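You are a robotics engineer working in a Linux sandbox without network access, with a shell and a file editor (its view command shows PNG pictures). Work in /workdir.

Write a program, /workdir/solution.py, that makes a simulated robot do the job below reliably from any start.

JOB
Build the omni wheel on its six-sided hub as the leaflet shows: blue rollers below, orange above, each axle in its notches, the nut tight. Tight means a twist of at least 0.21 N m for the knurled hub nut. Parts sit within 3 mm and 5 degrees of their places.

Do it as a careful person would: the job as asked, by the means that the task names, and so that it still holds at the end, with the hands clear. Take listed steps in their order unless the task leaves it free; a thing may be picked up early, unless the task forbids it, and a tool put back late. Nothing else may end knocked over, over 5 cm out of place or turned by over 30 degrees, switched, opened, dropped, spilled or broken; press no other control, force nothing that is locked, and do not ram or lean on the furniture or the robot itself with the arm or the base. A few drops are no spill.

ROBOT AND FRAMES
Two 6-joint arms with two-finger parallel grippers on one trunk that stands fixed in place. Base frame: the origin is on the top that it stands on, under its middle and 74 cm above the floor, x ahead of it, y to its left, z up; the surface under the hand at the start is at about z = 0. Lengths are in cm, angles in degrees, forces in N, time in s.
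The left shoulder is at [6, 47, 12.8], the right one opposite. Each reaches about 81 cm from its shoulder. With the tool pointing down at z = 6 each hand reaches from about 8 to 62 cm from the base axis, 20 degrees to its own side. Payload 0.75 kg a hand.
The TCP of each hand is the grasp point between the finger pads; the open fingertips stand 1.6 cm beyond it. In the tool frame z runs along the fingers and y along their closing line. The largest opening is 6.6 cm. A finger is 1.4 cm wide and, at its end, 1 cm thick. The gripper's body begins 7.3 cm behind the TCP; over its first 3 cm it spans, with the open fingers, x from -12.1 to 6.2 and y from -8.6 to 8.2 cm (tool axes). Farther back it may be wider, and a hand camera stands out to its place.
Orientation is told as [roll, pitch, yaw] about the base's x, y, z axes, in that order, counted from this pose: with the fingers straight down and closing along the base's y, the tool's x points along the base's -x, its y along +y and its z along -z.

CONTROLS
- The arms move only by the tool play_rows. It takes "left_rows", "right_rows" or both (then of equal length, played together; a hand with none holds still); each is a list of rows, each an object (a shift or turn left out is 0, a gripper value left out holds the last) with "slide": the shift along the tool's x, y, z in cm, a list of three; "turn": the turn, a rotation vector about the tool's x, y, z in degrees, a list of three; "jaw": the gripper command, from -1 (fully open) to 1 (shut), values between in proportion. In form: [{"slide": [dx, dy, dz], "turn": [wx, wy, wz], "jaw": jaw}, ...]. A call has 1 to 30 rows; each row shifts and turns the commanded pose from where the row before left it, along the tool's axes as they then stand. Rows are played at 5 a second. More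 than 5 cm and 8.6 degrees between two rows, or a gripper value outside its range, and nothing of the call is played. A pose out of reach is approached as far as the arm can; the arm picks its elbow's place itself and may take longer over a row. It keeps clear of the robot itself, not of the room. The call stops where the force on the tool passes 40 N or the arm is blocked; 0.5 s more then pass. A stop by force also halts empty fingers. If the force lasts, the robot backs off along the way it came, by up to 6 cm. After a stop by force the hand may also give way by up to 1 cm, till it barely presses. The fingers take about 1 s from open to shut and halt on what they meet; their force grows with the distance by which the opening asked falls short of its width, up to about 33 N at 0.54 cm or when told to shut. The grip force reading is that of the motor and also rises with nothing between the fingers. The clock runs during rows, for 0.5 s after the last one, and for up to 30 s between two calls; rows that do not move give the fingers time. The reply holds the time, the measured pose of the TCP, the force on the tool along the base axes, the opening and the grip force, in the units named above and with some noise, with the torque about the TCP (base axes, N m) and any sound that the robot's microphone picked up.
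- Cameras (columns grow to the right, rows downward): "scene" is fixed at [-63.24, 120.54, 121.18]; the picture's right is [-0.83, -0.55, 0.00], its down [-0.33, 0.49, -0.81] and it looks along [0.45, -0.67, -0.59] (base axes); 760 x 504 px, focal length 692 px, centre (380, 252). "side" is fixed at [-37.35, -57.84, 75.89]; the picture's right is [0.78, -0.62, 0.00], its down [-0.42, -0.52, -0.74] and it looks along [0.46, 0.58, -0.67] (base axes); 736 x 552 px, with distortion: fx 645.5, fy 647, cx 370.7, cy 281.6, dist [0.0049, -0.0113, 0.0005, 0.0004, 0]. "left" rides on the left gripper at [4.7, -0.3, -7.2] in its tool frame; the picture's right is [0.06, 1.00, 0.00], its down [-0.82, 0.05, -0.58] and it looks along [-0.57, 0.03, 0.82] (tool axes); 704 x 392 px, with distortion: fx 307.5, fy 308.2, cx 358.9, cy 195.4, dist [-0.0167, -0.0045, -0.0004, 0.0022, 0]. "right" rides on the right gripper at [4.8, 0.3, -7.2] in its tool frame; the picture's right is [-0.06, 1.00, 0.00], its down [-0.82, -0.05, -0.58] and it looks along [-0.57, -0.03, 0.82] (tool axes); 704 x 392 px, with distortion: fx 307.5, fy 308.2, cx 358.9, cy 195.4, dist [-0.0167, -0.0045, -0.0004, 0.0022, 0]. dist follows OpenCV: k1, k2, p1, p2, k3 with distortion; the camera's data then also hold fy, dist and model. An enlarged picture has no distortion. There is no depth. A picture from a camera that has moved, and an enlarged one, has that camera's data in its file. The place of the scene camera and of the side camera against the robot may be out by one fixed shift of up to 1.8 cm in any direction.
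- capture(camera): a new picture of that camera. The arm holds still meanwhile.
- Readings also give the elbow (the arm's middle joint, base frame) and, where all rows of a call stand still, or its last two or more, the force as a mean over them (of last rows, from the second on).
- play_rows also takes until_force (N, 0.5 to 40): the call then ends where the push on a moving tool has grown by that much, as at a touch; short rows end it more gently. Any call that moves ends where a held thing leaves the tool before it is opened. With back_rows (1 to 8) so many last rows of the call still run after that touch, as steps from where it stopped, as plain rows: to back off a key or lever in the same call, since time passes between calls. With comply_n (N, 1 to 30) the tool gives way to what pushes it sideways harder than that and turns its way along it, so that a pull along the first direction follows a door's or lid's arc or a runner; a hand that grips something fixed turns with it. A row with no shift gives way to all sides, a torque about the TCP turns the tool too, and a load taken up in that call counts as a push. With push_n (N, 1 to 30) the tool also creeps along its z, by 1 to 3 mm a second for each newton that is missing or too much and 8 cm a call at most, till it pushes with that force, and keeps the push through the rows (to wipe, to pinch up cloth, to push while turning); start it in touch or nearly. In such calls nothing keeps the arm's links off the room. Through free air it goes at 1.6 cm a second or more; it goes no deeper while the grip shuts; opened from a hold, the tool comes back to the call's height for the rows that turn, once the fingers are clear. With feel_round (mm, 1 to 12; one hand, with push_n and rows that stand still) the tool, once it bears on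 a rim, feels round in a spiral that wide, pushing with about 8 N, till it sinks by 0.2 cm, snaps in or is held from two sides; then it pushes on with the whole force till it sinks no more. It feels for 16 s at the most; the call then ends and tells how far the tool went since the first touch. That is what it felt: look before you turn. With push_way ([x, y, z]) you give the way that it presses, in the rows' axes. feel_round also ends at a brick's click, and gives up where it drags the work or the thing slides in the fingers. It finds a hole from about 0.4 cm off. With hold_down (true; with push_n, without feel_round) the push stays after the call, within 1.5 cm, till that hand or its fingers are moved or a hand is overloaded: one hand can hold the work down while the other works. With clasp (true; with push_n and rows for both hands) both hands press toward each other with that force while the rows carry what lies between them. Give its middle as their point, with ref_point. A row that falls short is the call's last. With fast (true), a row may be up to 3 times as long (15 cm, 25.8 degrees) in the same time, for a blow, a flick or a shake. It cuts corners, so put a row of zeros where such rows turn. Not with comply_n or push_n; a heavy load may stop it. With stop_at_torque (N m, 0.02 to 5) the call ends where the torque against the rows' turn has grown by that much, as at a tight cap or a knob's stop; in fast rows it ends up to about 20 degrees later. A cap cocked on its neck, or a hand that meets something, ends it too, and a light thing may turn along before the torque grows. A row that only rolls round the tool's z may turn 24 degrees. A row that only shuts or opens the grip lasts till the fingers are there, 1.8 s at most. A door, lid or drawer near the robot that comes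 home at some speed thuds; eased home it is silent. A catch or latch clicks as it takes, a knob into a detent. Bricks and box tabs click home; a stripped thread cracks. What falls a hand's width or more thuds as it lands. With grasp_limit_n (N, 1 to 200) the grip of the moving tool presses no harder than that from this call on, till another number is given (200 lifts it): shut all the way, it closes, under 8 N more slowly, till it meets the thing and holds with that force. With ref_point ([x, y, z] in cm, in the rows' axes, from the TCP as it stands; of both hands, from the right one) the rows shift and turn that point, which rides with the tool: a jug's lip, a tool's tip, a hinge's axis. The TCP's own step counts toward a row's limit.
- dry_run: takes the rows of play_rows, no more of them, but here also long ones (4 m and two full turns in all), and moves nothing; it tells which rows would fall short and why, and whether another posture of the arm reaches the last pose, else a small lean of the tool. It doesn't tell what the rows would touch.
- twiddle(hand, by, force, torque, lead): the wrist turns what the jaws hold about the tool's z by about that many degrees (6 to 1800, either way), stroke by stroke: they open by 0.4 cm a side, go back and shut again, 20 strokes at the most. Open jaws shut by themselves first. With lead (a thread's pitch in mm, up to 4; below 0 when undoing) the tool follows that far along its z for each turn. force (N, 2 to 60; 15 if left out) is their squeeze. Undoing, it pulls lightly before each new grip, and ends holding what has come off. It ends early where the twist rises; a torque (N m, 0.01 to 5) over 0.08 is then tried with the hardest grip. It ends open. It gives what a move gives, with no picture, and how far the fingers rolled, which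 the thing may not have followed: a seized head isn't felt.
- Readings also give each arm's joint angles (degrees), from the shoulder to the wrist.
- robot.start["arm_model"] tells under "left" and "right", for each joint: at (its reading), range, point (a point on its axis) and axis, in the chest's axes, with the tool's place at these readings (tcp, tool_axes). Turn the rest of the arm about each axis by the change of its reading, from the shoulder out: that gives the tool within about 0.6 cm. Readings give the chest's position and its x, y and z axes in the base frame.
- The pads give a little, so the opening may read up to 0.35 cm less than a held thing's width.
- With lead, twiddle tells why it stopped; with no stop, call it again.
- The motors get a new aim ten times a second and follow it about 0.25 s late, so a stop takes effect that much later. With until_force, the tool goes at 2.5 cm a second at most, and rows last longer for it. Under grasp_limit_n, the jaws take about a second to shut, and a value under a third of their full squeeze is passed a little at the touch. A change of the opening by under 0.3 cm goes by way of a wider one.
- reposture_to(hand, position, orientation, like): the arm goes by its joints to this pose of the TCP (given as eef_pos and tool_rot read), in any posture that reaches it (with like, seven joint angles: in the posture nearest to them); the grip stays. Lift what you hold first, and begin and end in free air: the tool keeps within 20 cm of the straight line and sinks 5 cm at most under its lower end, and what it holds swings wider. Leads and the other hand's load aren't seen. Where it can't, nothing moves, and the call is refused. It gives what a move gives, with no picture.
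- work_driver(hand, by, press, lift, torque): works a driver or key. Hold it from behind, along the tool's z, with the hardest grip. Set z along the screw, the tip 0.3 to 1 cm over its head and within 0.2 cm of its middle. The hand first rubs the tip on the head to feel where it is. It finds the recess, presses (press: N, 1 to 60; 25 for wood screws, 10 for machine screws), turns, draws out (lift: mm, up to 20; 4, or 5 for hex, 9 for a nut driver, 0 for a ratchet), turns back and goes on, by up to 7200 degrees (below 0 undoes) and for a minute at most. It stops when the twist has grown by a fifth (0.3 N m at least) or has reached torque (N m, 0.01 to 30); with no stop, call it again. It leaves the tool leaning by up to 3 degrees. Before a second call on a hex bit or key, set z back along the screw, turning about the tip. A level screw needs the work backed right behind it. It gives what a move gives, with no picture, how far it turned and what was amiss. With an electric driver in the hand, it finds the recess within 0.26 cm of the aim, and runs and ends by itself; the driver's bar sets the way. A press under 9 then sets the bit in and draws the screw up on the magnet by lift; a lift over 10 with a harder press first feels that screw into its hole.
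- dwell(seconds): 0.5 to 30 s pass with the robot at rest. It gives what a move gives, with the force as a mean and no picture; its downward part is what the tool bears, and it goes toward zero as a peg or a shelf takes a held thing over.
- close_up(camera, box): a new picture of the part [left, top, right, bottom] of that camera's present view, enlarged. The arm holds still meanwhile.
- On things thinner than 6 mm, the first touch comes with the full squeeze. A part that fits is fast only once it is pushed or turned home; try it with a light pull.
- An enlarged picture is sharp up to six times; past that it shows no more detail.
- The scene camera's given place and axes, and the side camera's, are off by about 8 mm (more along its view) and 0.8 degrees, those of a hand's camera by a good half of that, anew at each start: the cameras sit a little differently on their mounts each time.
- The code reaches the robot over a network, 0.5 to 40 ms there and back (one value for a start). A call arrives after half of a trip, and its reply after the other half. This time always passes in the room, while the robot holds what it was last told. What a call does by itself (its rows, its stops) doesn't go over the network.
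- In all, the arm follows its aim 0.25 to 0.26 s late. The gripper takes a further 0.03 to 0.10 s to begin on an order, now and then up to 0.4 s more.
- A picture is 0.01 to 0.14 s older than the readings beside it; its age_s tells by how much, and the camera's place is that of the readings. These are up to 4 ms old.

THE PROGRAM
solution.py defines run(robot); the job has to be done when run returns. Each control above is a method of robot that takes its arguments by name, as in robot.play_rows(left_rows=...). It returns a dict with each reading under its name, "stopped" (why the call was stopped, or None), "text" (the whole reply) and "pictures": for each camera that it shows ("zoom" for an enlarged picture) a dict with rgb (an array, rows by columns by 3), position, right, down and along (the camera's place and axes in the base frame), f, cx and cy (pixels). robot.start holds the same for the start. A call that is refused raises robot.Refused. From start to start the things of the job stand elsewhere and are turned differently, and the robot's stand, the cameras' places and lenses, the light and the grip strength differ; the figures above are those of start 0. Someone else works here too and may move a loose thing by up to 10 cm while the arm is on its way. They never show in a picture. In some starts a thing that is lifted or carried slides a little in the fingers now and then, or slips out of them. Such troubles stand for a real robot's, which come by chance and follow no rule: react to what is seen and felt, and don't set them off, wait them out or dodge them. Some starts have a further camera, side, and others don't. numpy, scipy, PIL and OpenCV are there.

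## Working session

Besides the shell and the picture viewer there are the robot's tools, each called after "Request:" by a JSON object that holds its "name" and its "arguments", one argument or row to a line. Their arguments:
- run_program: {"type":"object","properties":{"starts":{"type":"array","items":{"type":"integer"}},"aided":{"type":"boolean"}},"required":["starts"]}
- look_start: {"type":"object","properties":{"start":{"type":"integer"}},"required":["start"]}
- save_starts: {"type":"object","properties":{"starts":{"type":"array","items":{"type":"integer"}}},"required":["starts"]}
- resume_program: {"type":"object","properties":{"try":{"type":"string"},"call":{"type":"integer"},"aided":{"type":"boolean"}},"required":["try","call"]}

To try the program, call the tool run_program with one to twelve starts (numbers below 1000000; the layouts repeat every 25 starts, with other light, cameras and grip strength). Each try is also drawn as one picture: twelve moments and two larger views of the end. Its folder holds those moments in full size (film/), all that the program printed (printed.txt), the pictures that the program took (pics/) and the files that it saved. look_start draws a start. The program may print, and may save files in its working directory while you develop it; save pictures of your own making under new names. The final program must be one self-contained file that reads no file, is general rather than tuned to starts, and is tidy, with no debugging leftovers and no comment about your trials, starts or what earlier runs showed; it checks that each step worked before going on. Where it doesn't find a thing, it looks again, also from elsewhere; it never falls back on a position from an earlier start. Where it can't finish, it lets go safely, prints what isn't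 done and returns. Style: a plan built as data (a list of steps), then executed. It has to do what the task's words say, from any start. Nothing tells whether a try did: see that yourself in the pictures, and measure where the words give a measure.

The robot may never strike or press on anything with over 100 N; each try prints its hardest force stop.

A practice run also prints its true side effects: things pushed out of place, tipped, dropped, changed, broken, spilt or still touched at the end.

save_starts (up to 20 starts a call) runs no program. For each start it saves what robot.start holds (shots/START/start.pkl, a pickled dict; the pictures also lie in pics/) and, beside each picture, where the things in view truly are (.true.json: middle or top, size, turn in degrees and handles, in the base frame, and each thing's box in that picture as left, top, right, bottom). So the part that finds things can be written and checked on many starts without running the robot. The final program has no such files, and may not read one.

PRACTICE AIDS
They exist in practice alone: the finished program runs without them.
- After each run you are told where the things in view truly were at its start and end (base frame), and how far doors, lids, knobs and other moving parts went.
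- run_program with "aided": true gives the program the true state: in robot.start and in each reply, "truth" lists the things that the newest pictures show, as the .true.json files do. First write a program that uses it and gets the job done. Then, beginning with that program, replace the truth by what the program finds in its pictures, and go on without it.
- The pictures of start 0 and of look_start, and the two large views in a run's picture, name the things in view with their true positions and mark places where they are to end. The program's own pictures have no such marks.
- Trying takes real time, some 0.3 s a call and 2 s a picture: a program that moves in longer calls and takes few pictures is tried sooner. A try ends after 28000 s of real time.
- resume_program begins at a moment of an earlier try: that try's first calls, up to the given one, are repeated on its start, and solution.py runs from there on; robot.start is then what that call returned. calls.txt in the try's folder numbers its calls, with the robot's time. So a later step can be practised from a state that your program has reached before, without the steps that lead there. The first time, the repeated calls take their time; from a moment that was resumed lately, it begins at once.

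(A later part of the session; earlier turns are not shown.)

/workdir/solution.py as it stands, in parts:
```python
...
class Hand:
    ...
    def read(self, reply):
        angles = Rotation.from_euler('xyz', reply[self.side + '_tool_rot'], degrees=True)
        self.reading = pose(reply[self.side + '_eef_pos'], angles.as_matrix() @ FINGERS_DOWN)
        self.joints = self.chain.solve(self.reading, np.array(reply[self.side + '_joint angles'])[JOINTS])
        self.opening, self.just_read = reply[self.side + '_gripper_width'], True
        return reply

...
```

```bash
cd /workdir && cat src/f*.py
```

```text
# ---------------------------------------------------------------- looking

REACHABLE = np.array([[-9.0, 36.0], [-46.0, 46.0]])
EASEL_LEAN = 0.4
SURE, ENOUGH = 0.74, 0.5
# slants at which a fallen plate is looked for, each in so many directions
SLANTS = ((0, 1), (17, 7), (34, 12), (50, 16))
GRIPPER_CORNERS = np.array([[x, side * y, z] for side in (-1, 1) for x, y, z in [
    (-2.6, 8.7, -9.0), (2.6, 8.7, -9.0), (-12.2, 3.0, -9.0), (6.3, 1.3, -8.4), (0, 4.3, 0)]])


class Sight(Belief):
    """Finds the parts with the hands' cameras and keeps the filter up to date."""

    def __init__(self, robot):
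        super().__init__(robot)
        self.robot, self.wheel, self.easel = robot, None, None

    def picture(self, hand, points=None, fingers=False):
        """A new picture, enlarged to just hold some base-frame points."""
        lens = self.robot.start['pictures'][hand.side]
        size = np.array(lens['rgb'].shape[1::-1])
        low, high = np.zeros(2), size
        if points is not None:
            seen = carry(inverse(hand.camera), points)
            pixels = lens['f'] * seen[:, :2] / np.maximum(seen[:, 2:], 2) + [lens['cx'], lens['cy']]
            low = np.clip(pixels.min(0), 0, size * 0.75)
            high = np.clip(pixels.max(0), low + size * 0.25, size)
        box = np.r_[low, high].astype(int).tolist()
        if not hand.just_read:
            hand.read(self.robot.dwell(seconds=0.5))
        view, hand.just_read = View(self.robot.close_up(camera=hand.side, box=box)['pictures']['zoom']), False
        self.allow_for_travel(hand)
        bodies = [carry(inverse(hand.true_mount(hand.errors)), body) for body in finger_bodies(hand.opening)]
        return view if fingers else view.without(bodies)

    def measure_fingers(self, hand):
        """Learn how the camera sits against the fingers."""
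        fingers = Thing(HUB, pose(), None)
        fingers.holder = hand
        view = self.picture(hand, carry(hand.at, [[1.6, -5.3, 0], [1.6, 5.3, 0], [-2, 0, -2]]), fingers=True)
        at, _, spread = expected = self.expect(hand, fingers)
        for steps in sorted(itertools.product(range(-2, 3), repeat=3), key=np.linalg.norm):
            guess = nudged(at, np.r_[np.multiply(steps, [0.5, 0.5, 1.0]), 0, 0, 0])
            fit = fit_shape(view, finger_edges(hand.opening), guess, np.linalg.inv(spread), 0.3, anchor=at)
            if fit.score > 0.93:
                self.correct(expected, fit)
                return True
        return False

    def colour_share(self, view, thing, at, others):
        """How much of a thing's upper face has its colour, where it would lie at a pose in the camera's frame."""
        kind, angle = thing.kind, np.radians(np.arange(0, 360, 60))
        if kind.rolls:
            points = np.array([[x, y, 0.55] for x in (-0.6, 0, 0.6) for y in (-0.35, 0.35)])
        else:
            angle += np.radians(POCKET_YAW.get(kind, 0) + 30)
            height = kind.top + thing.level
            points = np.vstack([np.c_[r * np.cos(angle), r * np.sin(angle), 0 * angle + height]
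                                for r in kind.radius * np.array([0.5, 0.65, 0.8, 0.92])])
        pixels = view.pixels(carry(at, points))
        pixels = pixels[view.shows(pixels) & unhidden(points, at, others)]
        if len(pixels) < 3 or (others and thing is self.wheel):
            return 1.0
        usual = np.median(view.tone[..., 1][view.free])
        return has_colour(view.sample(pixels[None]), kind.colour, usual).mean()

    def fit(self, view, thing, guess, spread, reach, anchor=None, others=()):
        """Fit a thing's shape; the score drops where the colour is wrong, but for the nut, whose top may glare."""
        fit = fit_shape(view.tinted() if thing.kind.small else view, thing.shape, guess, np.linalg.inv(spread),
                        reach, others, anchor)
        if fit.count and thing.kind is not NUT:
            fit.score *= min(1.0, 0.4 + 1.5 * self.colour_share(view, thing, fit.at, others))
        return fit

    def blobs(self, hand, view, kind):
        """Places of small parts, by their colour."""
        mask = (has_colour(view.tone, kind.colour, 0) & view.free).astype(np.uint8)
        mask = cv2.morphologyEx(mask, cv2.MORPH_CLOSE, np.ones((3, 3)))
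        for outline in cv2.findContours(mask, cv2.RETR_EXTERNAL, cv2.CHAIN_APPROX_SIMPLE)[0]:
            cv2.drawContours(mask, [outline], 0, 1, -1)
        depth, camera, found = cv2.distanceTransform(mask, cv2.DIST_L2, 5), hand.camera, []
        grid = np.dstack(np.indices(mask.shape)[::-1])
        while depth.max() > 4 and len(found) < 20:
            peak, size = np.array(np.unravel_index(depth.argmax(), depth.shape)[::-1]), depth.max()
            near = np.linalg.norm(grid - peak, axis=2) < 1.8 * size
            ray = camera[:3, :3] @ view.rays(grid[near & (mask > 0)].mean(0))
            depth[near] = 0
            middle = 0 if kind.rolls else kind.top / 2
            for rest in [kind.rest] + ([self.wheel.height + 0.1] if self.wheel else []):
                distance = (rest + middle - camera[2, 3]) / min(ray[2], -0.2)
                place = camera[:3, 3] + distance * ray - middle * UP
                on_wheel = self.wheel and np.hypot(*(place - self.wheel.at[:3, 3])[:2]) < 5.5
                fitting = 0.5 < size * distance / view.f / (ROLLER_RADIUS if kind.rolls else kind.radius) < 1.5
                if fitting and (rest == kind.rest or on_wheel):
                    found.append(pose(place, turn([0, 0, -90 * hand.sign])))
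        return found

    def leads(self, hand, view, thing, middle, reach):
        """Poses within reach of a point at which a picture suggests that a thing lies."""
        kind, found = thing.kind, []
        if not kind.small or (kind is NUT and reach < 5):
            rest = 0.0 if isinstance(thing, Wheel) else middle[2] if kind is NUT else kind.rest
            matches = match_outline(view, hand.camera, kind.outline, rest + kind.top + thing.level, middle, reach,
                                    [0] if kind in (HUB, NUT) else np.arange(0, 60, 3))
            found += [flat(x, y, rest, yaw) for score, x, y, yaw in matches if score > 0.6 * matches[0][0]]
        if kind.small:
            found += [at for at in self.blobs(hand, view, kind) if not self.is_fitted(hand, kind, at)]
        return [at for at in found if np.hypot(*(at[:2, 3] - middle[:2])) < 1.5 * reach
                and np.all((at[:2, 3] > REACHABLE[:, 0]) & (at[:2, 3] < REACHABLE[:, 1]))
                and self.easel_room(at[None, :3, 3] * [1, 1, 0]) > 0.5]

    def askew_leads(self, hand, view, thing, middle):
        """Poses near a point at which a picture suggests that a plate lies, at any height and slant."""
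        kind, camera, found = thing.kind, hand.camera, []
        for height, (slant, count) in itertools.product(range(-1, 12, 2), SLANTS):
            for way in np.arange(count) * 360 / count:
                plane = flat(*middle[:2], height, way) @ pose(axes=turn([slant, 0, 0]))
                matches = match_outline(view, inverse(plane) @ camera, kind.outline, 0, (0, 0), 8, range(0, 60, 5), 3.5)
                found += [(score, plane @ flat(x, y, -kind.top, yaw)) for score, x, y, yaw in matches]
        leads = (at for _, at in sorted(found, key=lambda match: -match[0])
                 if -1.5 < at[2, 3] - kind.radius * np.hypot(*at[:2, 2]) < STUD_TOP
                 and self.colour_share(view, thing, inverse(camera) @ at, ()) > 0.5)
        return list(itertools.islice(leads, 12))

    def parts_round(self, hand, view, thing):
        """Points beside a thing at which a picture shows other loose parts."""
        ticks, back, eye = np.arange(-4, 4.1, 0.2), inverse(hand.camera), hand.camera[:3, 3]
        height = 0 if thing.kind.rolls else thing.kind.top / 2
        points = thing.at[:3, 3] + [[x, y, height] for x in ticks for y in ticks]
        pixels = view.pixels(carry(back, points))
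        tone = view.sample(pixels[None])[0]
        coloured = np.any([has_colour(tone, kind.colour, 0) for kind in (BLUE, ORANGE, STAR, NUT)], 0)
        points = points[coloured & view.shows(pixels)]
        ground = eye + (points - eye) * eye[2] / (eye[2] - points[:, 2:])
        return points[unhidden(ground, back, [self.in_camera(hand, known) for known in (thing, self.wheel) if known])]

    def is_fitted(self, hand, kind, at):
        """Whether the line of sight to a place passes through such a part that is on the wheel already."""
        eye = hand.camera[:3, 3]
        fitted = self.wheel.rollers.get(kind, ()) if self.wheel else ()
        places = [carry(self.wheel.at, SEATS[kind][k][:3, 3]) for k in fitted]
        return any(np.linalg.norm(np.cross(place - eye, unit(at[:3, 3] - eye))) < 1.7 for place in places)

    def recognise(self, hand, view, thing, leads, others=()):
        """The best fit that grows from any of the leads, in the camera's frame."""
        kind, best = thing.kind, Fit(pose(), 0.0, 0, None)
        for variants in kind.variants:
            for lead, variant in itertools.product(leads, variants):
                guess = inverse(hand.camera) @ lead @ variant
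                spread = spread_about(guess[:3, :3], [1, 1, 1], [5, 5, 10] if kind.small else [3, 3, 10])
                best = max(best, self.fit(view, thing, guess, spread, 0.4, None, others), key=lambda f: f.score)
                if best.score > SURE and kind is not HUB:
                    return best
        return best

    def track(self, hand, view, thing, others=(), search=0.0):
        """Update the filter from a picture of a thing; with search (cm) it may have moved that far."""
        at, _, spread = expected = self.expect(hand, thing)
        deviations = np.sqrt(np.diag(spread))
        reach = 2.5 * (deviations[:3].max() + np.radians(deviations[3:].max()) * thing.kind.radius)
        fit = self.fit(view, thing, at, spread, np.clip(reach, 0.12, 0.45), at, others)
        if search and (fit.score < SURE or reach > 0.45):
            leads = self.leads(hand, view, thing, thing.place[:3, 3], search)
            found = self.recognise(hand, view, thing, leads, others)
            if found.score > max(fit.score + 0.03, ENOUGH):
                guess = thing.kind.nearest_like(found.at, at)
                miss = gap(guess, at)
                if miss @ np.linalg.solve(spread + np.diag(np.repeat([0.05, 1.0], 3) ** 2), miss) > 30:
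                    thing.at = nudged(thing.at, np.kron(np.eye(2), hand.camera[:3, :3]) @ miss * [1, 1, 0, 0, 0, 1])
                    self.loosen(thing, [1, 1, 0.2], [0.3, 0.3, 8])
                    at, _, spread = expected = self.expect(hand, thing)
                fit = self.fit(view, thing, guess, spread, 0.15, at, others)
        if fit.score < ENOUGH:
            return None
        self.correct(expected, fit)
        return fit

    def against_post(self, view, kind, at, level):
        """How far a plate at a pose in the camera's frame lies above its level, and is turned on the post."""
        guess = at @ flat(z=-level)
        prior = np.linalg.inv(spread_about(guess[:3, :3], [0.03, 0.03, 0.4], [0.4, 0.4, 5]))
        fit = max((fit_shape(view, SHAPES['post'], guess @ flat(z=-drop), prior, 0.15, [(kind.shape, at)], guess)
                   for drop in (0, 0.25, 0.5)), key=lambda f: f.score)
        off = inverse(fit.at) @ guess
        return off[2, 3] if fit.score > 0.35 else np.inf, yaw_of(off)

    def roller_is_home(self, view, kind, seat, wheel_at):
        """Whether a picture shows both ends of a roller's axle down in the notches of a seat."""
        guess = wheel_at @ seat
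        spread = spread_about(guess[:3, :3], [0.12, 0.12, 0.15], [1, 3, 3])
        fit = self.fit(view, Thing(kind, pose(), None), guess, spread, 0.25, others=[(self.wheel.bare, wheel_at)])
        ends = carry(inverse(guess) @ fit.at, [[-1.55, 0, 0], [1.55, 0, 0]])
        return fit.score > 0.6 and np.all(np.abs(ends[:, 1:]) < [0.2, 0.25])

    def in_camera(self, hand, thing):
        return thing.shape, inverse(hand.camera) @ thing.place

    def measure_easel(self, hand, view):
        """Find the leaflet's lower edge: the line ahead at which the table's wood ends."""
        across, ahead = np.meshgrid(np.arange(-11, 11, 0.25), np.arange(18, 44, 0.2))
        warmth = (view.tone[..., 0] - view.tone[..., 2]) / (view.tone[..., 0] + view.tone[..., 2] + 30)
        best = 0.03
        for yaw in range(-25, 26, 2):
            points = np.dstack([ahead - across * np.tan(np.radians(yaw)), across, 0 * ahead])
            pixels = view.pixels(carry(inverse(hand.camera), points))
            shown = view.shows(pixels.reshape(-1, 2)).reshape(ahead.shape)
            values = view.sample(pixels, warmth)
            drops = (np.clip(values[:-3] - values[3:], -0.15, 0.15) * (shown[:-3] & shown[3:])).mean(1)
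            if drops.max() > best:
                best, self.easel = drops.max(), flat(ahead[drops.argmax() + 1, 0], 0, 0, yaw)
        return self.easel is not None

    def easel_room(self, points):
        """How far the nearest of some points stays in front of the leaflet."""
        if self.easel is None:
            return 99.0
        x, y, z = carry(inverse(self.easel), points).T
        return np.min(np.where(np.abs(y) < 33, EASEL_LEAN * z - x, 99.0))
```

```bash
cd /workdir && cat src/g*.py
```

```text
# ---------------------------------------------------------------- handling

CRUISE = 10.5
NATURAL_YAW = -90.0
# x, y (to the hand's own side), z, yaw, pitch of the poses from which the table is searched
OUTLOOKS = [(16, 28, 20, -90, 20), (6, 25, 20, -90, 20), (17, 8, 20, -90, 20), (11, 16, 22, -90, 20),
            (23, 26, 24, -100, 20), (0, 24, 22, -100, 25), (17, 34, 22, -170, 15), (18, 14, 24, -170, 15),
            (19, -8, 22, -120, 15)]
OVER_TRAY, OVER_MIDDLE = OUTLOOKS[0], OUTLOOKS[2]
LOOKING_YAWS = (0, -35, 35, -70)
FACING_EASEL = (13, 3, 20, -10, 0)
PARKED = (20, 34, 20, -50, 0)
# lean about the axle and pitch about the closing line with which a roller may be taken
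ROLLER_TILTS = list(itertools.product((0, 8, -8, 14, -14, 20, -20), (0, 9, -9, 15, -15, 21, -21)))


def own_side(hand, x, y, z, yaw, pitch):
    return pointing_down(x, y * hand.sign, z, yaw * hand.sign, pitch)


def unnatural(hand, at):
    """How far a hand pose's yaw is from the one that suits that arm best."""
    return abs(wrap(yaw_of(at) - 180 - NATURAL_YAW * hand.sign))


def apart(a, b):
    """The level distance between two poses."""
    return np.linalg.norm((a - b)[:2, 3])


class Handler(Sight):
    """Moves the hands, and finds, takes and carries parts."""

    def __init__(self, robot):
        super().__init__(robot)
        self.sightings, self.failed_grips, self.part, self.fallen_plate = {}, [], None, None
        self.taken_at, self.free_place = None, None

    # ---- getting about

    def way_to(self, hand, target, then=()):
        """Waypoints over everything on the table to a pose from which others can be reached, or None."""
        if min(self.easel_room(carry(at, GRIPPER_CORNERS)) for at in (target, *then)) < 0.6:
            return None
        here = hand.at
        near_wheel = self.wheel and min(apart(at, self.wheel.at) for at in (here, target)) < 10
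        hop = apart(here, target) < 5 and min(here[2, 3], target[2, 3]) > (8 if near_wheel else 5)
        lift, drop = ([hand.above(at, CRUISE)] if at[2, 3] < CRUISE - 1 else [] for at in (here, target))
        before, after = (pose([18, 17 * hand.sign, CRUISE + 3], at[:3, :3]) for at in (here, target))
        ways = [[]] * int(hop) + [lift + via + drop for via in ([], [before], [after], [before, after])]
        return next((way + [target] for way in ways if hand.can_reach(way + [target, *then])), None)

    def try_travel(self, hand, targets, opening=None):
        """Go to the first of the targets that can be reached, if any can."""
        way = next(filter(None, (self.way_to(hand, target) for target in targets)), None)
        if way:
            hand.move(*way, last_pace=2.5, opening=opening)
        return bool(way)

    def travel(self, hand, targets, opening=None):
        if not self.try_travel(hand, targets, opening):
            raise OutOfReach('no way leads there')

    def park(self, hand):
        if not hand.aligned:
            hand.align_command()
        x, y = hand.at[:2, 3]
        if x > 26:
            back = pose((24 - x, -np.clip(y * hand.sign - 34, 0, 12) * hand.sign, 1))
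            hand.move(back @ hand.at, last_pace=3.0)
        if apart(hand.at, own_side(hand, *PARKED)) > 3:
            self.travel(hand, [own_side(hand, *PARKED)])

    def take_turn(self, hand):
        """Get the other hand out of the way and this one ready."""
        self.park(next(other for other in self.hands if other is not hand))
        if not hand.aligned:
            hand.align_command()

    # ---- finding

    def survey(self, hand, outlook, things):
        """Look from high up and note where things like these may lie."""
        if not self.try_travel(hand, [own_side(hand, *outlook)], FULL_OPENING):
            return
        view = self.picture(hand)
        middle = hand.at[:3, 3] + 4 * hand.camera[:3, 2] * [1, 1, 0]
        for thing in things:
            leads = self.leads(hand, view, thing, middle, 20)
            if leads and not thing.kind.small:
                fit = self.recognise(hand, view, thing, leads)
                place = hand.camera @ fit.at
                nearest = min(leads, key=lambda at: apart(at, place))
                leads = [flat(*nearest[:3, 3], yaw_of(place))] if fit.score > ENOUGH else []
            known = self.sightings.get(thing.kind, [])
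            self.sightings[thing.kind] = leads + [at for at in known if all(apart(at, lead) > 2.5 for lead in leads)]

    def viewpoints(self, hand, thing, at, yaws):
        """Poses from which a thing at a pose is seen well."""
        top = at[2, 3] + (STUD_TOP if thing is self.wheel else thing.kind.top) + thing.kind.radius / 3
        if self.wheel and apart(at, self.wheel.at) < 8:
            top = max(top, STUD_TOP - 2)
        back = pose((0.5 if thing.kind.small else 3.0, 0, 0))
        for rise, yaw, pitch in itertools.product((3.5, 8), yaws, (0, 14, -14)):
            yield pointing_down(*at[:2, 3], top + rise, (NATURAL_YAW + yaw) * hand.sign, pitch) @ back

    def inspect(self, hand, thing, at, looks=0):
        """Look closely for a thing near a pose, from a new side after earlier looks; take it into the filter."""
        if not self.try_travel(hand, self.viewpoints(hand, thing, at, np.roll(LOOKING_YAWS, -looks)), FULL_OPENING):
            return False
        thing.at, thing.holder = at, None
        view = self.picture(hand, thing.bounds(2.0))
        others = [self.in_camera(hand, self.wheel)] if self.wheel and thing is not self.wheel else []
        leads = sorted(self.leads(hand, view, thing, at[:3, 3], 2.5), key=lambda lead: apart(lead, at))
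        fit = self.recognise(hand, view, thing, leads[:3] + [at] * (thing is self.fallen_plate), others)
        if fit.score < ENOUGH + 0.1 * thing.kind.small:
            return False
        found = thing.kind.nearest_like(hand.camera @ fit.at, at)
        rests = (0.0,) if thing is self.wheel else (thing.kind.rest, thing.kind.rest - TRAY_FLOOR)
        rest = min(rests, key=lambda height: abs(height - found[2, 3]))
        if thing.kind.small or thing is self.fallen_plate or tilt_of(found) > 7 or abs(found[2, 3] - rest) > 2:
            thing.at = found
            self.adopt(thing, [1, 1, 0.3], [3, 3, 8])
        else:
            thing.at = flat(*found[:2, 3], rest if hand.calibrated else rests[0], yaw_of(found))
            self.adopt(thing, [2, 2, 0.1], [0.2, 0.2, 8])
        expected = self.expect(hand, thing)
        guess = thing.kind.nearest_like(fit.at, expected[0])
        self.correct(expected, self.fit(view, thing, guess, expected[2], 0.15, expected[0], others))
        if thing is not self.wheel:
            thing.neighbours = self.parts_round(hand, view, thing)
        return True

    def find(self, hand, thing):
        """Bring a hand over a thing: first where it was last seen, then after looking round."""
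        for looks, outlook in enumerate([None] + OUTLOOKS):
            if outlook:
                self.survey(hand, outlook, [thing])
            leads = self.sightings.get(thing.kind, [])
            leads.sort(key=lambda at: apart(at, self.wheel.at if self.wheel else flat(16, 0)))
            while leads:
                if self.inspect(hand, thing, leads.pop(0), looks):
                    return
        raise Trouble('the %s is nowhere to be seen' % thing.kind.name)

    def find_askew(self, hand, plate):
        """Look for a fallen plate, however it lies, round the place where it fell and round the wheel."""
        for yaw, place in itertools.product((0, -50, 50), (plate.at, self.wheel.at)):
            over = flat(*place[:2, 3], 7)
            if self.try_travel(hand, self.viewpoints(hand, plate, over, (yaw, yaw / 2)), FULL_OPENING):
                view = self.picture(hand)
                fit = self.recognise(hand, view, plate, self.askew_leads(hand, view, plate, place[:3, 3]))
                if fit.score > ENOUGH and self.inspect(hand, plate, hand.camera @ fit.at):
                    return True
        return False

    def look_round(self, hand, thing, yaws):
        """See a thing from several sides, which tells the arm's errors."""
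        for yaw in yaws:
            if self.try_travel(hand, [next(self.viewpoints(hand, thing, thing.at, [yaw]))]):
                if not self.track(hand, self.picture(hand, thing.bounds(1.5)), thing, search=2.5):
                    raise Trouble('the %s was lost from sight' % thing.kind.name)

    def lose_wheel(self):
        self.wheel.stands_well = False
        raise Trouble('the wheel is no longer where it was')

    def visit_wheel(self, hand):
        """Bring a hand over the wheel and see that it is still there."""
        self.take_turn(hand)
        if not self.inspect(hand, self.wheel, self.wheel.at):
            self.lose_wheel()

    def try_to_see_wheel(self, hand, screens=(), turned=1.5):
        """Measure the wheel from where the hand is; gives the picture and the wheel's pose in it, or None.

        screens are (shape, pose) pairs in the wheel's frame that may hide some of it."""
        wheel = self.wheel
        self.loosen(wheel, [0.15, 0.15, 0.02], [0.2, 0.2, turned])
        view = self.picture(hand, np.vstack([wheel.bounds(0.8), carry(wheel.at, 1.1 * STUD_TOP * UP)]))
        at = self.in_camera(hand, wheel)[1]
        fit = self.track(hand, view, wheel, [(shape, at @ place) for shape, place in screens], search=2.0)
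        return fit and (view, fit.at)

    def see_wheel(self, hand, screens=(), turned=1.5):
        return self.try_to_see_wheel(hand, screens, turned) or self.lose_wheel()

    # ---- gripping

    def grips(self, hand, thing, goal):
        """Ways to hold a thing on its way to a goal, best first: (hand pose in its frame, opening before, width)."""
        kind, found = thing.kind, []
        if thing is self.wheel:
            for yaw in range(0, 360, 20):
                at = pointing_down(0, 0, NECK_TOP + 0.3, yaw) @ pose(-hand.roll_axis)
                found.append((max(unnatural(hand, end @ at) for end in (thing.at, goal)), at, 2.6, 2 * STUD_RADIUS))
        elif kind.rolls:
            level = inverse(thing.at) @ kind.nearest_like(thing.at, flat(yaw=yaw_of(thing.at)))
            for (lean, pitch), flip, opening in itertools.product(ROLLER_TILTS, (0, 180), (3.3, 2.8)):
                at = level @ pose(axes=turn([0, 0, flip]) @ FINGERS_DOWN @ turn([0, pitch, 0]) @ turn([lean, 0, 0]))
                cost = abs(lean) + 3 * abs(pitch) + unnatural(hand, thing.at @ at) / 2.5
                if opening > 3 or apart(thing.at, self.wheel.at) < 8:
                    found.append((cost - 30 * opening, at @ pose((0, 0, 0.36)), opening, 2 * ROLLER_RADIUS))
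            for yaw, pitch in itertools.product((90, -90), (0, 12, -12, 24, -24)):
                at = level @ pointing_down(0, 0, 0, yaw, pitch) @ pose((0, 0, 0.45))
                found.append((100 + 3 * abs(pitch) + unnatural(hand, thing.at @ at) / 2.5, at, 4.5, 2 * AXLE_HALF))
        elif kind is NUT:
            for yaw, pitch in itertools.product(range(0, 360, 20), (0, 12, -12)):
                at = pointing_down(0, 0, 0.45, yaw, pitch) @ pose(-hand.roll_axis)
                found.append((unnatural(hand, thing.at @ at) + 20 * abs(pitch), at, 4.6, 2 * NUT_RADIUS))
        else:
            opening = 4.1 if kind is STAR and apart(thing.at, self.wheel.at) < 1 else 5.5
            for yaw, pitch in itertools.product(range(0, 360, 60), (0, 10, -10, 20, -20, 30, -30)):
                at = pointing_down(0, 0, max(kind.top - 0.95, 0.3), yaw + 90 + POCKET_YAW[kind], pitch)
                lean = tilt_of(thing.at @ at @ pose(axes=FINGERS_DOWN))
                found.append((unnatural(hand, thing.at @ at) + 3 * abs(pitch) + 5 * lean, at, opening, 3.6))
        found.sort(key=lambda grip: (self.drawbacks(thing, thing.at @ grip[1], grip[2]), grip[0]))
        return [grip[1:] for grip in found]

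    def drawbacks(self, thing, at, opening):
        """Counts against a hand pose: other parts under the fingers, and failed grips that were much like it."""
        along, across, _ = np.abs(carry(inverse(at), thing.neighbours)).T
        count = 2 * (np.sum((along < 0.7) & (np.abs(across - opening / 2 - 0.4) < 0.6)) > 6)
        for failed in self.failed_grips:
            if apart(at, failed) < 1:
                count += int(abs(at[:3, 1] @ failed[:3, 1]) > 0.75) + int(np.abs(gap(at, failed)).max() < 10)
        return count

    def meets_wheel(self, at, opening):
        """Whether a finger at a hand pose would meet the post, a plate or a fitted roller."""
        rises = np.arange(-0.1, 6, 0.5)
        fingers = np.vstack([np.c_[0 * rises + x, side * (opening / 2 + inset + slope * rises), -rises]
                             for x in (-0.7, 0, 0.7) for side in (-1, 1)
                             for inset, slope in ((0, 0.09), (0.5, 0.15), (1.0, 0), (0.15, 0.44))])
        points = carry(inverse(self.wheel.at) @ at, fingers)
        post = np.interp(points[:, 2], [POST_TOP, NECK_TOP, STUD_TOP], [1.05, 0.6, 0.6], right=0)
        return np.any(np.hypot(*points[:, :2].T) < post) or np.any(self.wheel.shape.holds(points))

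    def grasp(self, hand, thing, goal=None):
        """Close the fingers on a thing that the hand is over, so that it can be taken straight to a goal."""
        name, on_wheel = thing.kind.name, apart(thing.at, self.wheel.at) < 6
        clear = thing.kind.top + 1.2 if thing.kind.rolls else 2.0
        for room, (grip, opening, width) in itertools.product((0.9, 0.3), self.grips(hand, thing, goal)):
            target = thing.at @ grip
            if (thing.kind.small or thing is self.fallen_plate) and self.meets_wheel(target, opening):
                continue
            over = raised(target, max(clear + 1.5, STUD_TOP + 1.5 - target[2, 3] if on_wheel else 0))
            onward = [] if goal is None else hand.leeway(goal @ grip)
            way = self.way_to(hand, over, hand.leeway(target, room) + onward)
            if way:
                break
        else:
            raise OutOfReach('the %s cannot be reached' % name)
        hand.move(*way, raised(target, clear), last_pace=1.0, opening=opening)
        self.failed_grips.append(target)
        others = [self.in_camera(hand, self.wheel)] if thing.kind is not self.wheel.kind else []
        if not self.track(hand, self.picture(hand, thing.bounds(0.4)), thing, others):
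            raise Trouble('the %s is no longer where it was' % name)
        if not hand.land(thing.at @ grip, 1.5, 0.2, 0.14, tries=5, pace=0.45):
            raise Trouble('the fingers do not get round the %s' % name)
        before = hand.at
        hand.open_to(0.0)
        if not -0.55 < hand.opening - width < 0.7:
            raise Trouble('the fingers closed to %.1f cm on the %s' % (hand.opening, name))
        self.failed_grips.pop()
        if not on_wheel or thing is self.wheel:
            self.taken_at = before
        if not on_wheel and not thing.kind.small and thing is not self.fallen_plate:
            self.free_place = thing.at
        hand.load, hand.width = thing, hand.opening
        thing.at, thing.holder = inverse(before) @ thing.at, hand
        thing.at[1, 3] = 0
        self.adopt(thing, [0.12, 0.12, 0.12], [3, 3, 3])

    def pick(self, hand, kind):
        """Find a part and lift it. A roller that could only be taken by its ends is laid aside and taken anew."""
        for _ in range(3):
            self.part = Thing(kind, pose(), self.PART)
            self.find(hand, self.part)
            self.grasp(hand, self.part)
            hand.move(raised(hand.at, 2.5), last_pace=1.2)
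            self.check_hold(hand)
            if not kind.rolls or hand.width < AXLE_HALF + ROLLER_RADIUS:
                return
            self.lay_aside(hand)
        raise Trouble('the fingers find no room beside the %s' % kind.name)

    def check_hold(self, hand):
        if hand.has_lost_load:
            raise Trouble('the %s has slipped out of the fingers' % hand.load.kind.name)

    def release(self, hand):
        """Count what the hand holds as lying where it is."""
        thing, hand.load = hand.load, None
        thing.at, thing.holder = thing.place, None
        self.adopt(thing, [0.15, 0.15, 0.2], [3, 3, 3])

    def let_go(self, hand, slack, height):
        """Open by some slack, back out along the fingers, rise to a height and open fully."""
        if hand.load:
            self.release(hand)
        hand.open_to(hand.opening + slack)
        back = hand.at @ BACK_OUT
        if not hand.is_easy(back):
            back = hand.above(hand.at, back[2, 3])
        hand.move(back, hand.above(back, max(height, back[2, 3])), pace=1.0, last_pace=2.5)
        hand.open_to(FULL_OPENING)

    def put_down(self, hand, poses=()):
        """Lay down what the hand holds: at the first of some hand poses in reach, or where it was taken from."""
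        thing = hand.load
        at = next((at for at in poses if self.way_to(hand, raised(at, 2.0), [at])), self.taken_at)
        self.travel(hand, [raised(at, 2.0)])
        hand.move(raised(at, 0.1), last_pace=0.5, free=False)
        self.let_go(hand, 1.0, CRUISE)
        self.sightings.setdefault(thing.kind, []).append(thing.kind.nearest_like(thing.at, flat(yaw=yaw_of(thing.at))))

    def lay_aside(self, hand):
        """Lay what the hand holds level in the free place that the last plate has left."""
        place = raised(self.free_place, hand.load.kind.rest - TRAY_FLOOR)
        poses = [self.aim(hand, place @ flat(yaw=yaw)) for yaw in range(0, 360, 20)]
        self.put_down(hand, sorted(poses, key=lambda at: abs(unnatural(hand, at) - 40)))

    def empty_hands(self):
        """Get both hands empty and up in free air. After a fall the wheel is to be looked over."""
        for hand in self.hands:
            thing = hand.load
            if thing:
                hand.read(self.robot.dwell(seconds=0.5))
            if thing and hand.has_lost_load:
                self.release(hand)
                self.wheel.stands_well = False
                if thing is not self.wheel and not thing.kind.small:
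                    self.fallen_plate = thing
            if hand.load:
                hand.move(hand.above(hand.at, max(CRUISE, hand.at[2, 3])), last_pace=1.0)
                self.take_turn(hand)
                self.put_down(hand)
            elif hand.at[2, 3] < CRUISE - 1:
                self.let_go(hand, 0.45, CRUISE)

    # ---- carrying to the wheel

    def aim(self, hand, seat):
        """The hand pose that puts what it holds at a pose."""
        held = hand.load.at
        if hand.load.kind.rolls:
            held = hand.load.kind.nearest_like(held, pose(axes=np.c_[held[:3, 0], held[:3, 1], -UP]))
        return seat @ inverse(held)

    def carry_over(self, hand, options, rise):
        """Bring the held part over the first of some poses on the wheel that can be reached; gives its index."""
        for index, option in enumerate(options):
            target = self.aim(hand, self.wheel.at @ option)
            way = self.way_to(hand, raised(target, rise), hand.leeway(target))
            if way:
                hand.move(*way, last_pace=1.5)
                self.see_both(hand)
                return index
        raise OutOfReach('the %s cannot be brought to its place' % self.part.kind.name)

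    def see_part(self, hand, view, others=()):
        """Measure how the held part sits in the fingers."""
        self.check_hold(hand)
        for shift, spin in ((0.06, 1.5), (0.4, 10)):
            self.loosen(self.part, [shift] * 3, [spin] * 3)
            fit = self.track(hand, view, self.part, others)
            if fit:
                return fit
        raise Trouble('the %s does not sit in the fingers as it did' % self.part.kind.name)

    def see_both(self, hand):
        """Measure the held part and the wheel under it."""
        part, wheel = self.part, self.wheel
        view = self.picture(hand, np.vstack([part.bounds(0.3), wheel.bounds(0.3)]))
        self.see_part(hand, view, [self.in_camera(hand, wheel)])
        self.loosen(wheel, [0.05, 0.05, 0.02], [0.2, 0.2, 0.7])
        if not self.track(hand, view, wheel, [self.in_camera(hand, part)], search=2.0):
            self.lose_wheel()

    def offset(self, seat):
        """How the part lies against a seat on the wheel, in the seat's axes."""
        at = inverse(self.wheel.at @ seat) @ self.part.place
        return gap(self.part.kind.nearest_like(at, pose()), pose())
```

```bash
cd /workdir && cat src/h*.py src/i*.py
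```

```text
# ---------------------------------------------------------------- the steps of the job

# room that the leaning hands need between the hub and the robot's pole, and between it and the leaflet
POLE_ROOM, EASEL_ROOM = 16.2, 11.8
# how far to either side of the robot's middle both arms work well
SIDE_ROOM = 1.5
# height at which the nut rests on the stud before its thread takes
NUT_RESTING = STUD_TOP - 0.5
# pushes on the nut (N), which keep the hub from turning on the table
RUNNING_PUSH, TIGHTENING_PUSH = 14.0, 35.0
# twists asked for in turn (N m) while the hub slides on the table first; 0.21 makes the nut tight
TWISTS = (0.36, 0.31, 0.26)


class Builder(Handler):
    """Builds the wheel. checked holds the kinds of parts that have been seen to be in place."""

    def __init__(self, robot):
        super().__init__(robot)
        self.checked, self.nut_height, self.tight = set(), None, False

    def get_ready(self, hand, plate, *others):
        """Let a hand learn its errors and see what lies on its side."""
        for each in self.hands:
            if not each.aligned:
                each.align_command()
        if hand.at[0, 3] > 26:
            self.park(hand)
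        for outlook in OUTLOOKS:
            if self.try_travel(hand, [own_side(hand, *outlook)], FULL_OPENING) and self.measure_fingers(hand):
                break
        else:
            raise Trouble('the camera does not make out the fingers')
        thing = Thing(plate, pose(), self.PART)
        self.find(hand, thing)
        self.look_round(hand, thing, (-50, 50, 0))
        self.survey(hand, OVER_TRAY, [Thing(kind, pose(), None) for kind in others])
        hand.calibrated, self.sightings[plate] = True, [thing.at]
        self.park(hand)

    def stand_wheel(self, hand):
        """Find the hub, with whatever is on it or lies by it, and see that the hands will have room all round."""
        self.take_turn(hand)
        if self.easel is None:
            self.travel(hand, [own_side(hand, *FACING_EASEL)])
            self.measure_easel(hand, self.picture(hand))
        wheel = self.wheel or Wheel(self.WHEEL)
        self.survey(hand, OVER_MIDDLE, [wheel])
        self.wheel = wheel
        self.find(hand, wheel)
        self.look_round(hand, wheel, (-35,))
        x, y = wheel.at[:2, 3]
        farthest = max(x + self.easel_room(wheel.at[None, :3, 3]) - EASEL_ROOM, POLE_ROOM)
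        has_room = POLE_ROOM - 0.3 < x < farthest + 0.3 and abs(y) < SIDE_ROOM + 1.5
        if not has_room and self.nut_height is None:
            self.move_wheel(hand, flat(min((POLE_ROOM + farthest) / 2, POLE_ROOM + 2),
                                       np.clip(y, -SIDE_ROOM, SIDE_ROOM), 0, yaw_of(wheel.at)))
        if wheel.kind in ROLLERS_OF:
            self.count_rollers(hand, ROLLERS_OF[wheel.kind])
            self.survey(hand, OVER_MIDDLE, [Thing(ROLLERS_OF[wheel.kind], pose(), None)])
        wheel.stands_well = True

    def move_wheel(self, hand, goal):
        """Take the wheel by its stud, lift it just off the table and stand it at another pose."""
        wheel = self.wheel
        self.grasp(hand, wheel, goal)
        target = self.aim(hand, goal)
        hand.move(raised(hand.at, 0.7), raised(target, 0.7), target, pace=1.0, last_pace=0.3, free=False)
        self.let_go(hand, 1.5, CRUISE)
        self.visit_wheel(hand)

    # ---- carriers and cover

    def recover_plate(self, hand):
        """See where a fallen plate has come to rest. It may be on its seat; if it lies askew, lay it level."""
        wheel, plate = self.wheel, self.fallen_plate
        self.take_turn(hand)
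        if self.find_askew(hand, plate):
            x, y, z = plate.at[:3, 3]
            level = tilt_of(plate.at) < 3.5
            if level and apart(plate.at, wheel.at) < 3 and z < wheel.height + 0.4:
                wheel.at = flat(x, y, 0, yaw_of(plate.at))
                wheel.plates.append(plate.kind)
                wheel.rebuild()
            elif level and z < TRAY_FLOOR + 0.5:
                self.sightings[plate.kind] = [plate.at]
            else:
                self.part = plate
                self.grasp(hand, plate)
                hand.move(raised(hand.at, 3), hand.above(hand.at, CRUISE + 3), pace=0.8, last_pace=1.5)
                self.see_part(hand, self.picture(hand, plate.bounds(0.5)))
                self.lay_aside(hand)
        self.fallen_plate = None

    def see_on_post(self, hand, seat):
        """How far the held plate is above its seat, and how far it is turned on the post.

        The cover hides the post's flats, so its turn is reckoned from that of the carrier under it."""
        view = self.picture(hand, np.vstack([self.part.bounds(0.5), carry(self.wheel.at, STUD_TOP * UP)]))
        at = self.see_part(hand, view).at
        height, twist = self.against_post(view, self.part.kind, at, seat[2, 3])
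        return height, self.offset(seat)[5] + self.wheel.twist if self.part.kind is STAR else twist

    def leave_plate(self, hand, seat, twist):
        """Turn the held plate square to the post and let it go."""
        for _ in range(3):
            if abs(twist) > 0.8:
                hand.roll(twist + 0.3 * np.sign(twist))
                twist = self.see_on_post(hand, seat)[1]
        self.wheel.at = nudged(self.wheel.at, self.offset(seat) * [0, 0, 0, 0, 0, 1])
        self.release(hand)

    def put_plate(self, hand, kind):
        """Slide a carrier or the cover down the post, with its pockets over the rollers."""
        wheel, seat = self.wheel, flat(z=self.wheel.height)
        self.visit_wheel(hand)
        self.pick(hand, kind)
        yaws = sorted(range(0, 360, 60), key=lambda yaw: unnatural(hand, self.aim(hand, wheel.at @ flat(yaw=yaw))))
        yaw = yaws[self.carry_over(hand, [seat @ flat(yaw=yaw) for yaw in yaws], STUD_TOP + 1.0 - wheel.height)]
        for wiggle in (0, 1.2, -1.2, 0):
            entry = self.aim(hand, wheel.at @ flat(z=NECK_TOP + 0.35, yaw=yaw + wiggle - wheel.twist / 3))
            hand.land(entry, 1.5, 0.12, 0.25)
            hand.move(self.aim(hand, wheel.at @ seat @ flat(z=0.05, yaw=yaw + wiggle)), last_pace=0.6, free=False)
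            height, twist = self.see_on_post(hand, seat)
            if height < 0.35:
                break
            hand.move(raised(entry, 2.0))
            self.see_both(hand)
        else:
            self.checked -= {BLUE if kind is MIDDLE else ORANGE}
            raise Trouble('the %s does not go down the post' % kind.name)
        self.leave_plate(hand, seat, twist)
        wheel.plates.append(kind)
        wheel.rebuild()
        self.let_go(hand, 0.45 if kind is STAR else 1.9, CRUISE)

    def settle_plate(self, hand, kind):
        """See that the uppermost plate is down and square to the post; turn it, or take it off, if not."""
        wheel, seat = self.wheel, flat(z=self.wheel.level)
        self.take_turn(hand)
        for limit in (1.8, 2.4, 3.0, 4.5):
            for yaw in (0, -50, 50):
                self.travel(hand, self.viewpoints(hand, wheel, wheel.at, (yaw, 0)), FULL_OPENING)
                view, at = self.see_wheel(hand)
                height, wheel.twist = self.against_post(view, kind, at @ seat, wheel.level)
                if height < 0.25:
                    break
            if height < 0.25 and (kind is STAR or abs(wheel.twist) < limit):
                return self.checked.add(kind)
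            self.part = Thing(kind, wheel.at @ seat, self.PART)
            self.adopt(self.part, [0.1, 0.1, 0.3], [1, 1, 1])
            self.grasp(hand, self.part)
            if height >= 0.25:
                wheel.plates.pop()
                wheel.rebuild()
                self.checked -= {BLUE if kind is MIDDLE else ORANGE}
                raise Trouble('the %s is not down on its seat' % kind.name)
            self.leave_plate(hand, seat, self.see_on_post(hand, seat)[1])
            self.let_go(hand, 0.45 if kind is STAR else 1.9, CRUISE)
        raise Trouble('the %s does not stay square to the post' % kind.name)

    # ---- rollers

    def count_rollers(self, hand, kind, numbers=range(6), yaws=(0, -50, 50, -90)):
        """Look at some seats from several sides (None: from where the hand is) until their rollers are seen home."""
        wheel, numbers, home = self.wheel, set(numbers), set()
        laid, seen = wheel.rollers[kind] & numbers, False
        for yaw in yaws:
            viewpoints = () if yaw is None else self.viewpoints(hand, wheel, wheel.at, (yaw, yaw / 2))
            sight = (yaw is None or self.try_travel(hand, viewpoints, FULL_OPENING)) and self.try_to_see_wheel(hand)
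            if sight:
                seen, (view, at) = True, sight
                home |= {k for k in numbers - home if self.roller_is_home(view, kind, SEATS[kind][k], at)}
                wheel.twist = self.against_post(view, wheel.kind, at @ flat(z=wheel.level), wheel.level)[1]
                if len(home) >= len(laid):
                    break
        if not seen:
            self.lose_wheel()
        wheel.rollers[kind] = wheel.rollers[kind] - numbers | home
        wheel.rebuild()
        if len(home) < len(laid):
            self.sightings.setdefault(kind, []).extend(wheel.at @ SEATS[kind][k] for k in laid - home)
            raise Trouble('one %s is not in its notches' % kind.name)

    def check_rollers(self, hand, kind):
        self.take_turn(hand)
        self.count_rollers(hand, kind)
        self.checked.add(kind)

    def leanings(self, kind, leans):
        """(seat number, lean, pose) for a roller in each free seat, rolled so that the hand leans outward."""
        return [(k, lean, SEATS[kind][k] @ pose(axes=turn([lean, 0, 0]) @ turn([0, 0, flip])))
                for k in set(range(6)) - self.wheel.rollers[kind] for flip in (0, 180) for lean in leans]

    def turn_wheel(self, hand, kind):
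        """Turn the free seats toward the hand's shoulder."""
        wheel = self.wheel
        self.visit_wheel(hand)
        free = np.mean([at[:3, 3] for _, _, at in self.leanings(kind, [0])], 0)
        shoulder = carry(inverse(wheel.at), hand.chain.points[0])
        angle = wrap(np.degrees(np.arctan2(*shoulder[1::-1]) - np.arctan2(*free[1::-1])))
        self.move_wheel(hand, wheel.at @ flat(yaw=np.clip(angle, -130, 130)))
        self.count_rollers(hand, kind)

    def put_roller(self, hand, kind):
        """Lay a roller's axle into a pair of free notches, the hand leaning outward to clear the carrier."""
        wheel = self.wheel
        self.take_turn(hand)
        targets = [wheel.at @ at @ pointing_down(0, 0, 0, 0) for _, _, at in self.leanings(kind, [14])]
        if not any(self.way_to(hand, raised(target, 3.0), hand.leeway(target)) for target in targets):
            self.turn_wheel(hand, kind)
        self.pick(hand, kind)
        options = sorted(self.leanings(kind, (18, 13, 8)),
                         key=lambda option: unnatural(hand, self.aim(hand, wheel.at @ option[2])) - 10 * option[1])
        try:
            number, _, leaning = options[self.carry_over(hand, [option[2] for option in options], 3.0)]
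            if not any(self.lower_roller(hand, SEATS[kind][number], leaning) for _ in range(8)):
                raise OutOfReach('the %s does not go into its notches' % kind.name)
        except OutOfReach:
            self.empty_hands()
            self.turn_wheel(hand, kind)
            raise
        wheel.rollers[kind].add(number)
        wheel.rebuild()
        self.let_go(hand, 0.6, hand.at[2, 3] + 6.0)
        self.count_rollers(hand, kind, [number], (None, 0, -50, 50))

    def lower_roller(self, hand, seat, leaning):
        """Bring the held roller down to just over its notches, by stages; False where it comes out askew."""
        wheel = self.wheel
        corners = carry(self.aim(hand, leaning), [[x, y, 0] for x in (-0.7, 0.7) for y in (-2.05, 2.05)])
        rise = max(0.3, wheel.height + 0.15 - corners[np.hypot(*corners[:, :2].T) < ORBIT, 2].min())
        hover = self.aim(hand, wheel.at @ raised(leaning, 1.6))
        hand.move(raised(hover, 1.2))
        hand.land(hover, 1.2, 0.08, 0.35)
        self.see_both(hand)
        off = self.offset(seat)
        if np.any(np.abs(off[[0, 1, 5]]) > [0.1, 0.14, 3.5]):
            return False
        hand.sink(off[2] - 0.95)
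        off = self.offset(seat)
        if np.any(np.abs(off[:3] - [0, 0, 0.95]) > [0.17, 0.2, 0.22]):
            return False
        hand.sink(off[2] - rise)
        self.see_both(hand)
        return np.all(np.abs(self.offset(seat) - [0, 0, rise, 0, 0, 0]) < [0.16, 0.13, 0.25, 90, 5, 4])

    # ---- the nut

    def over_stud(self, hand, height, yaw):
        """The hand pose with the wrist's roll axis on the stud."""
        place = carry(self.wheel.at, height * UP)
        return pointing_down(*place, NATURAL_YAW * hand.sign + yaw) @ pose(-hand.roll_axis)

    def free_stroke(self, hand):
        """How far the wrist can turn over the stud, half to either side of its natural yaw."""
        for stroke in (240, 200, 160, 120, 80):
            poses = [self.over_stud(hand, STUD_TOP - 0.3, yaw) for yaw in np.linspace(stroke, -stroke, 9) / 2]
            if self.way_to(hand, raised(poses[0], 3.0), poses):
                return stroke
        raise Trouble('the hand has no room over the stud')

    def start_nut(self, hand):
        """Set the nut on the stud and give it its first turn."""
        wheel, seat = self.wheel, flat(z=STUD_TOP)
        self.visit_wheel(hand)
        stroke = min(self.free_stroke(hand), 120)
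        self.pick(hand, NUT)
        turned = flat(yaw=yaw_of(self.over_stud(hand, 0, stroke / 2)) - yaw_of(self.aim(hand, wheel.at)))
        self.carry_over(hand, [seat @ turned], 2.0)
        for _ in range(8):
            hover = self.aim(hand, wheel.at @ raised(seat, 0.5) @ turned)
            hand.move(raised(hover, 1.2))
            hand.land(hover, 1.2, 0.07, 0.25)
            self.see_both(hand)
            if np.hypot(*self.offset(seat)[:2]) < 0.11:
                hand.sink(self.offset(seat)[2] + 0.5)
                self.see_both(hand)
                if self.offset(seat)[2] < -0.25:
                    break
        else:
            raise Trouble('the nut does not go on the stud')
        self.release(hand)
        self.nut_height = NUT_RESTING
        hand.press(7)
        hand.roll(stroke)
        hand.press(0)
        self.let_go(hand, 1.6, CRUISE)

    def see_nut(self, hand, yaw):
        """Look at the nut on the stud; gives how far it is above the cover."""
        hand.move(raised(hand.at, 1.0), self.over_stud(hand, self.nut_height + NUT_HEIGHT + 1.8, yaw),
                  pace=1.5, last_pace=1.5, opening=5.2)
        view, at = self.see_wheel(hand, [(NUT.shape, flat(z=self.nut_height))], turned=8)
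        spread = spread_about(at[:3, :3], [0.05, 0.05, 0.2], [1, 1, 5])
        fit = max((self.fit(view, Thing(NUT, pose(), None), at @ flat(z=self.nut_height - 0.04, yaw=spin), spread, 0.15)
                   for spin in (0, 5, 10, 15)), key=lambda f: f.score)
        if fit.score < ENOUGH:
            if self.nut_height > NUT_RESTING - THREAD_PITCH:
                self.nut_height = None
            raise Trouble('the nut is not seen on the stud')
        self.nut_height = (inverse(at) @ fit.at)[2, 3]
        return self.nut_height - self.wheel.height

    def rub_nut(self, hand, yaw, push, angle, **options):
        """Press both fingertips on top of the nut and turn it by friction; the push holds the hub still."""
        hand.open_to(2.0)
        hand.land(self.over_stud(hand, self.nut_height + NUT_HEIGHT + 0.3, yaw), 1.2, 0.1, 0.25)
        hand.sink(0.6)
        hand.press(push)
        hand.roll(angle, **options)
        hand.press(0)

    def run_nut_down(self, hand):
        self.visit_wheel(hand)
        stroke, before = self.free_stroke(hand), np.inf
        for _ in range(8 + 3000 // stroke):
            left = self.see_nut(hand, stroke / 2)
            if left < 0.055 or before - 0.015 < left < 0.14:
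                return self.checked.add(NUT)
            self.rub_nut(hand, stroke / 2, RUNNING_PUSH, np.clip((left - 0.02) / THREAD_PITCH * 360, 80, stroke))
            before = left
        raise Trouble('the nut does not run down the thread')

    def tighten_nut(self, hand):
        """Turn the nut until the wrist is stopped by the twist, and see that it is down on the cover."""
        self.visit_wheel(hand)
        for twist in TWISTS:
            self.see_nut(hand, 35)
            try:
                self.rub_nut(hand, 35, TIGHTENING_PUSH, 50, pace=2.7, stop_at_torque=twist)
            except Stopped as stop:
                self.tight = self.see_nut(hand, 0) < 0.14 and 'torque grew' in str(stop)
                hand.align_command()
                if self.tight:
                    return
        raise Trouble('the nut does not take the twist')


# ---------------------------------------------------------------- the plan

Step = collections.namedtuple('Step', 'name hands action arguments is_done')


def make_plan(job):
    """The steps in the leaflet's order. Each lists the hands that try it in turn, and tells when it is done."""
    left, right = job.hands
    lefts, rights = (left, left, left, right) * 3, (right, right, right, left) * 3

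    def plate_steps(hands, kind):
        return [Step('put on the ' + kind.name, hands, job.put_plate, [kind],
                     lambda: job.wheel and kind in job.wheel.plates),
                Step('settle the ' + kind.name, hands, job.settle_plate, [kind], lambda: kind in job.checked)]

    def recovery_step(hands, kind):
        return Step('see to a fallen ' + kind.name, hands, job.recover_plate, [],
                    lambda: not job.fallen_plate or job.fallen_plate.kind is not kind)

    def roller_steps(hands, kind):
        return [Step('lay in %s %d' % (kind.name, count), hands, job.put_roller, [kind],
                     lambda count=count: job.wheel and len(job.wheel.rollers[kind]) >= count)
                for count in range(1, 7)] + [
                Step('check the %ss' % kind.name, hands, job.check_rollers, [kind], lambda: kind in job.checked)]

    return [
        Step('ready the left hand', [left] * 5, job.get_ready, [LOWER, BLUE, NUT], lambda: left.calibrated),
        Step('ready the right hand', [right] * 5, job.get_ready, [MIDDLE, STAR, ORANGE], lambda: right.calibrated),
        *(recovery_step(hands, kind) for hands, kind in ((lefts, LOWER), (rights, MIDDLE), (rights, STAR))),
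        Step('stand the hub clear', [left, right] * 4, job.stand_wheel, [],
             lambda: job.wheel and job.wheel.stands_well),
        *plate_steps(lefts, LOWER),
        *roller_steps(lefts, BLUE),
        *plate_steps(rights, MIDDLE),
        *roller_steps(rights, ORANGE),
        *plate_steps(rights, STAR),
        Step('start the nut', lefts, job.start_nut, [], lambda: job.nut_height is not None),
        Step('run the nut down', lefts, job.run_nut_down, [], lambda: NUT in job.checked),
        Step('tighten the nut', lefts[:4], job.tighten_nut, [], lambda: job.tight),
    ]


def attempt(robot, name, action, *arguments):
    """Run an action; if it goes wrong, say so and give False."""
    try:
        action(*arguments)
    except (Trouble, robot.Refused, np.linalg.LinAlgError) as trouble:
        print('%s: %s' % (name, trouble))
        return False
    return True


def execute(robot, job, plan):
    """Always take the first step that is not done, until none is left or one has failed too often."""
    failures = collections.Counter()
    while True:
        step = next((step for step in plan if not step.is_done()), None)
        if step is None or failures[step.name] == len(step.hands):
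            return
        hand = step.hands[failures[step.name]]
        if not attempt(robot, step.name, step.action, hand, *step.arguments):
            failures[step.name] += 1
            if not any(attempt(robot, 'empty the hands', job.empty_hands) for _ in range(3)):
                return


def run(robot):
    job = Builder(robot)
    plan = make_plan(job)
    execute(robot, job, plan)
    for hand in job.hands:
        attempt(robot, 'park the %s hand' % hand.side, job.park, hand)
    missing = [step.name for step in plan if not step.is_done()]
    print('Not done: %s.' % '; '.join(missing) if missing else 'The wheel is built and its nut is tight.')
```

```bash
cd /workdir && cat src/*.py > solution.py && rm -rf dev/src_v6 && cp -r src dev/src_v6 && python -c "import ast;ast.parse(open('solution.py').read())" && wc solution.py && grep -n "open(\|imwrite\|pickle\|truth" solution.py; md5sum solution.py
```

```text
 1959 11502 97521 solution.py
2a3738beea979a6698893c05cec1e0d7  solution.py
```

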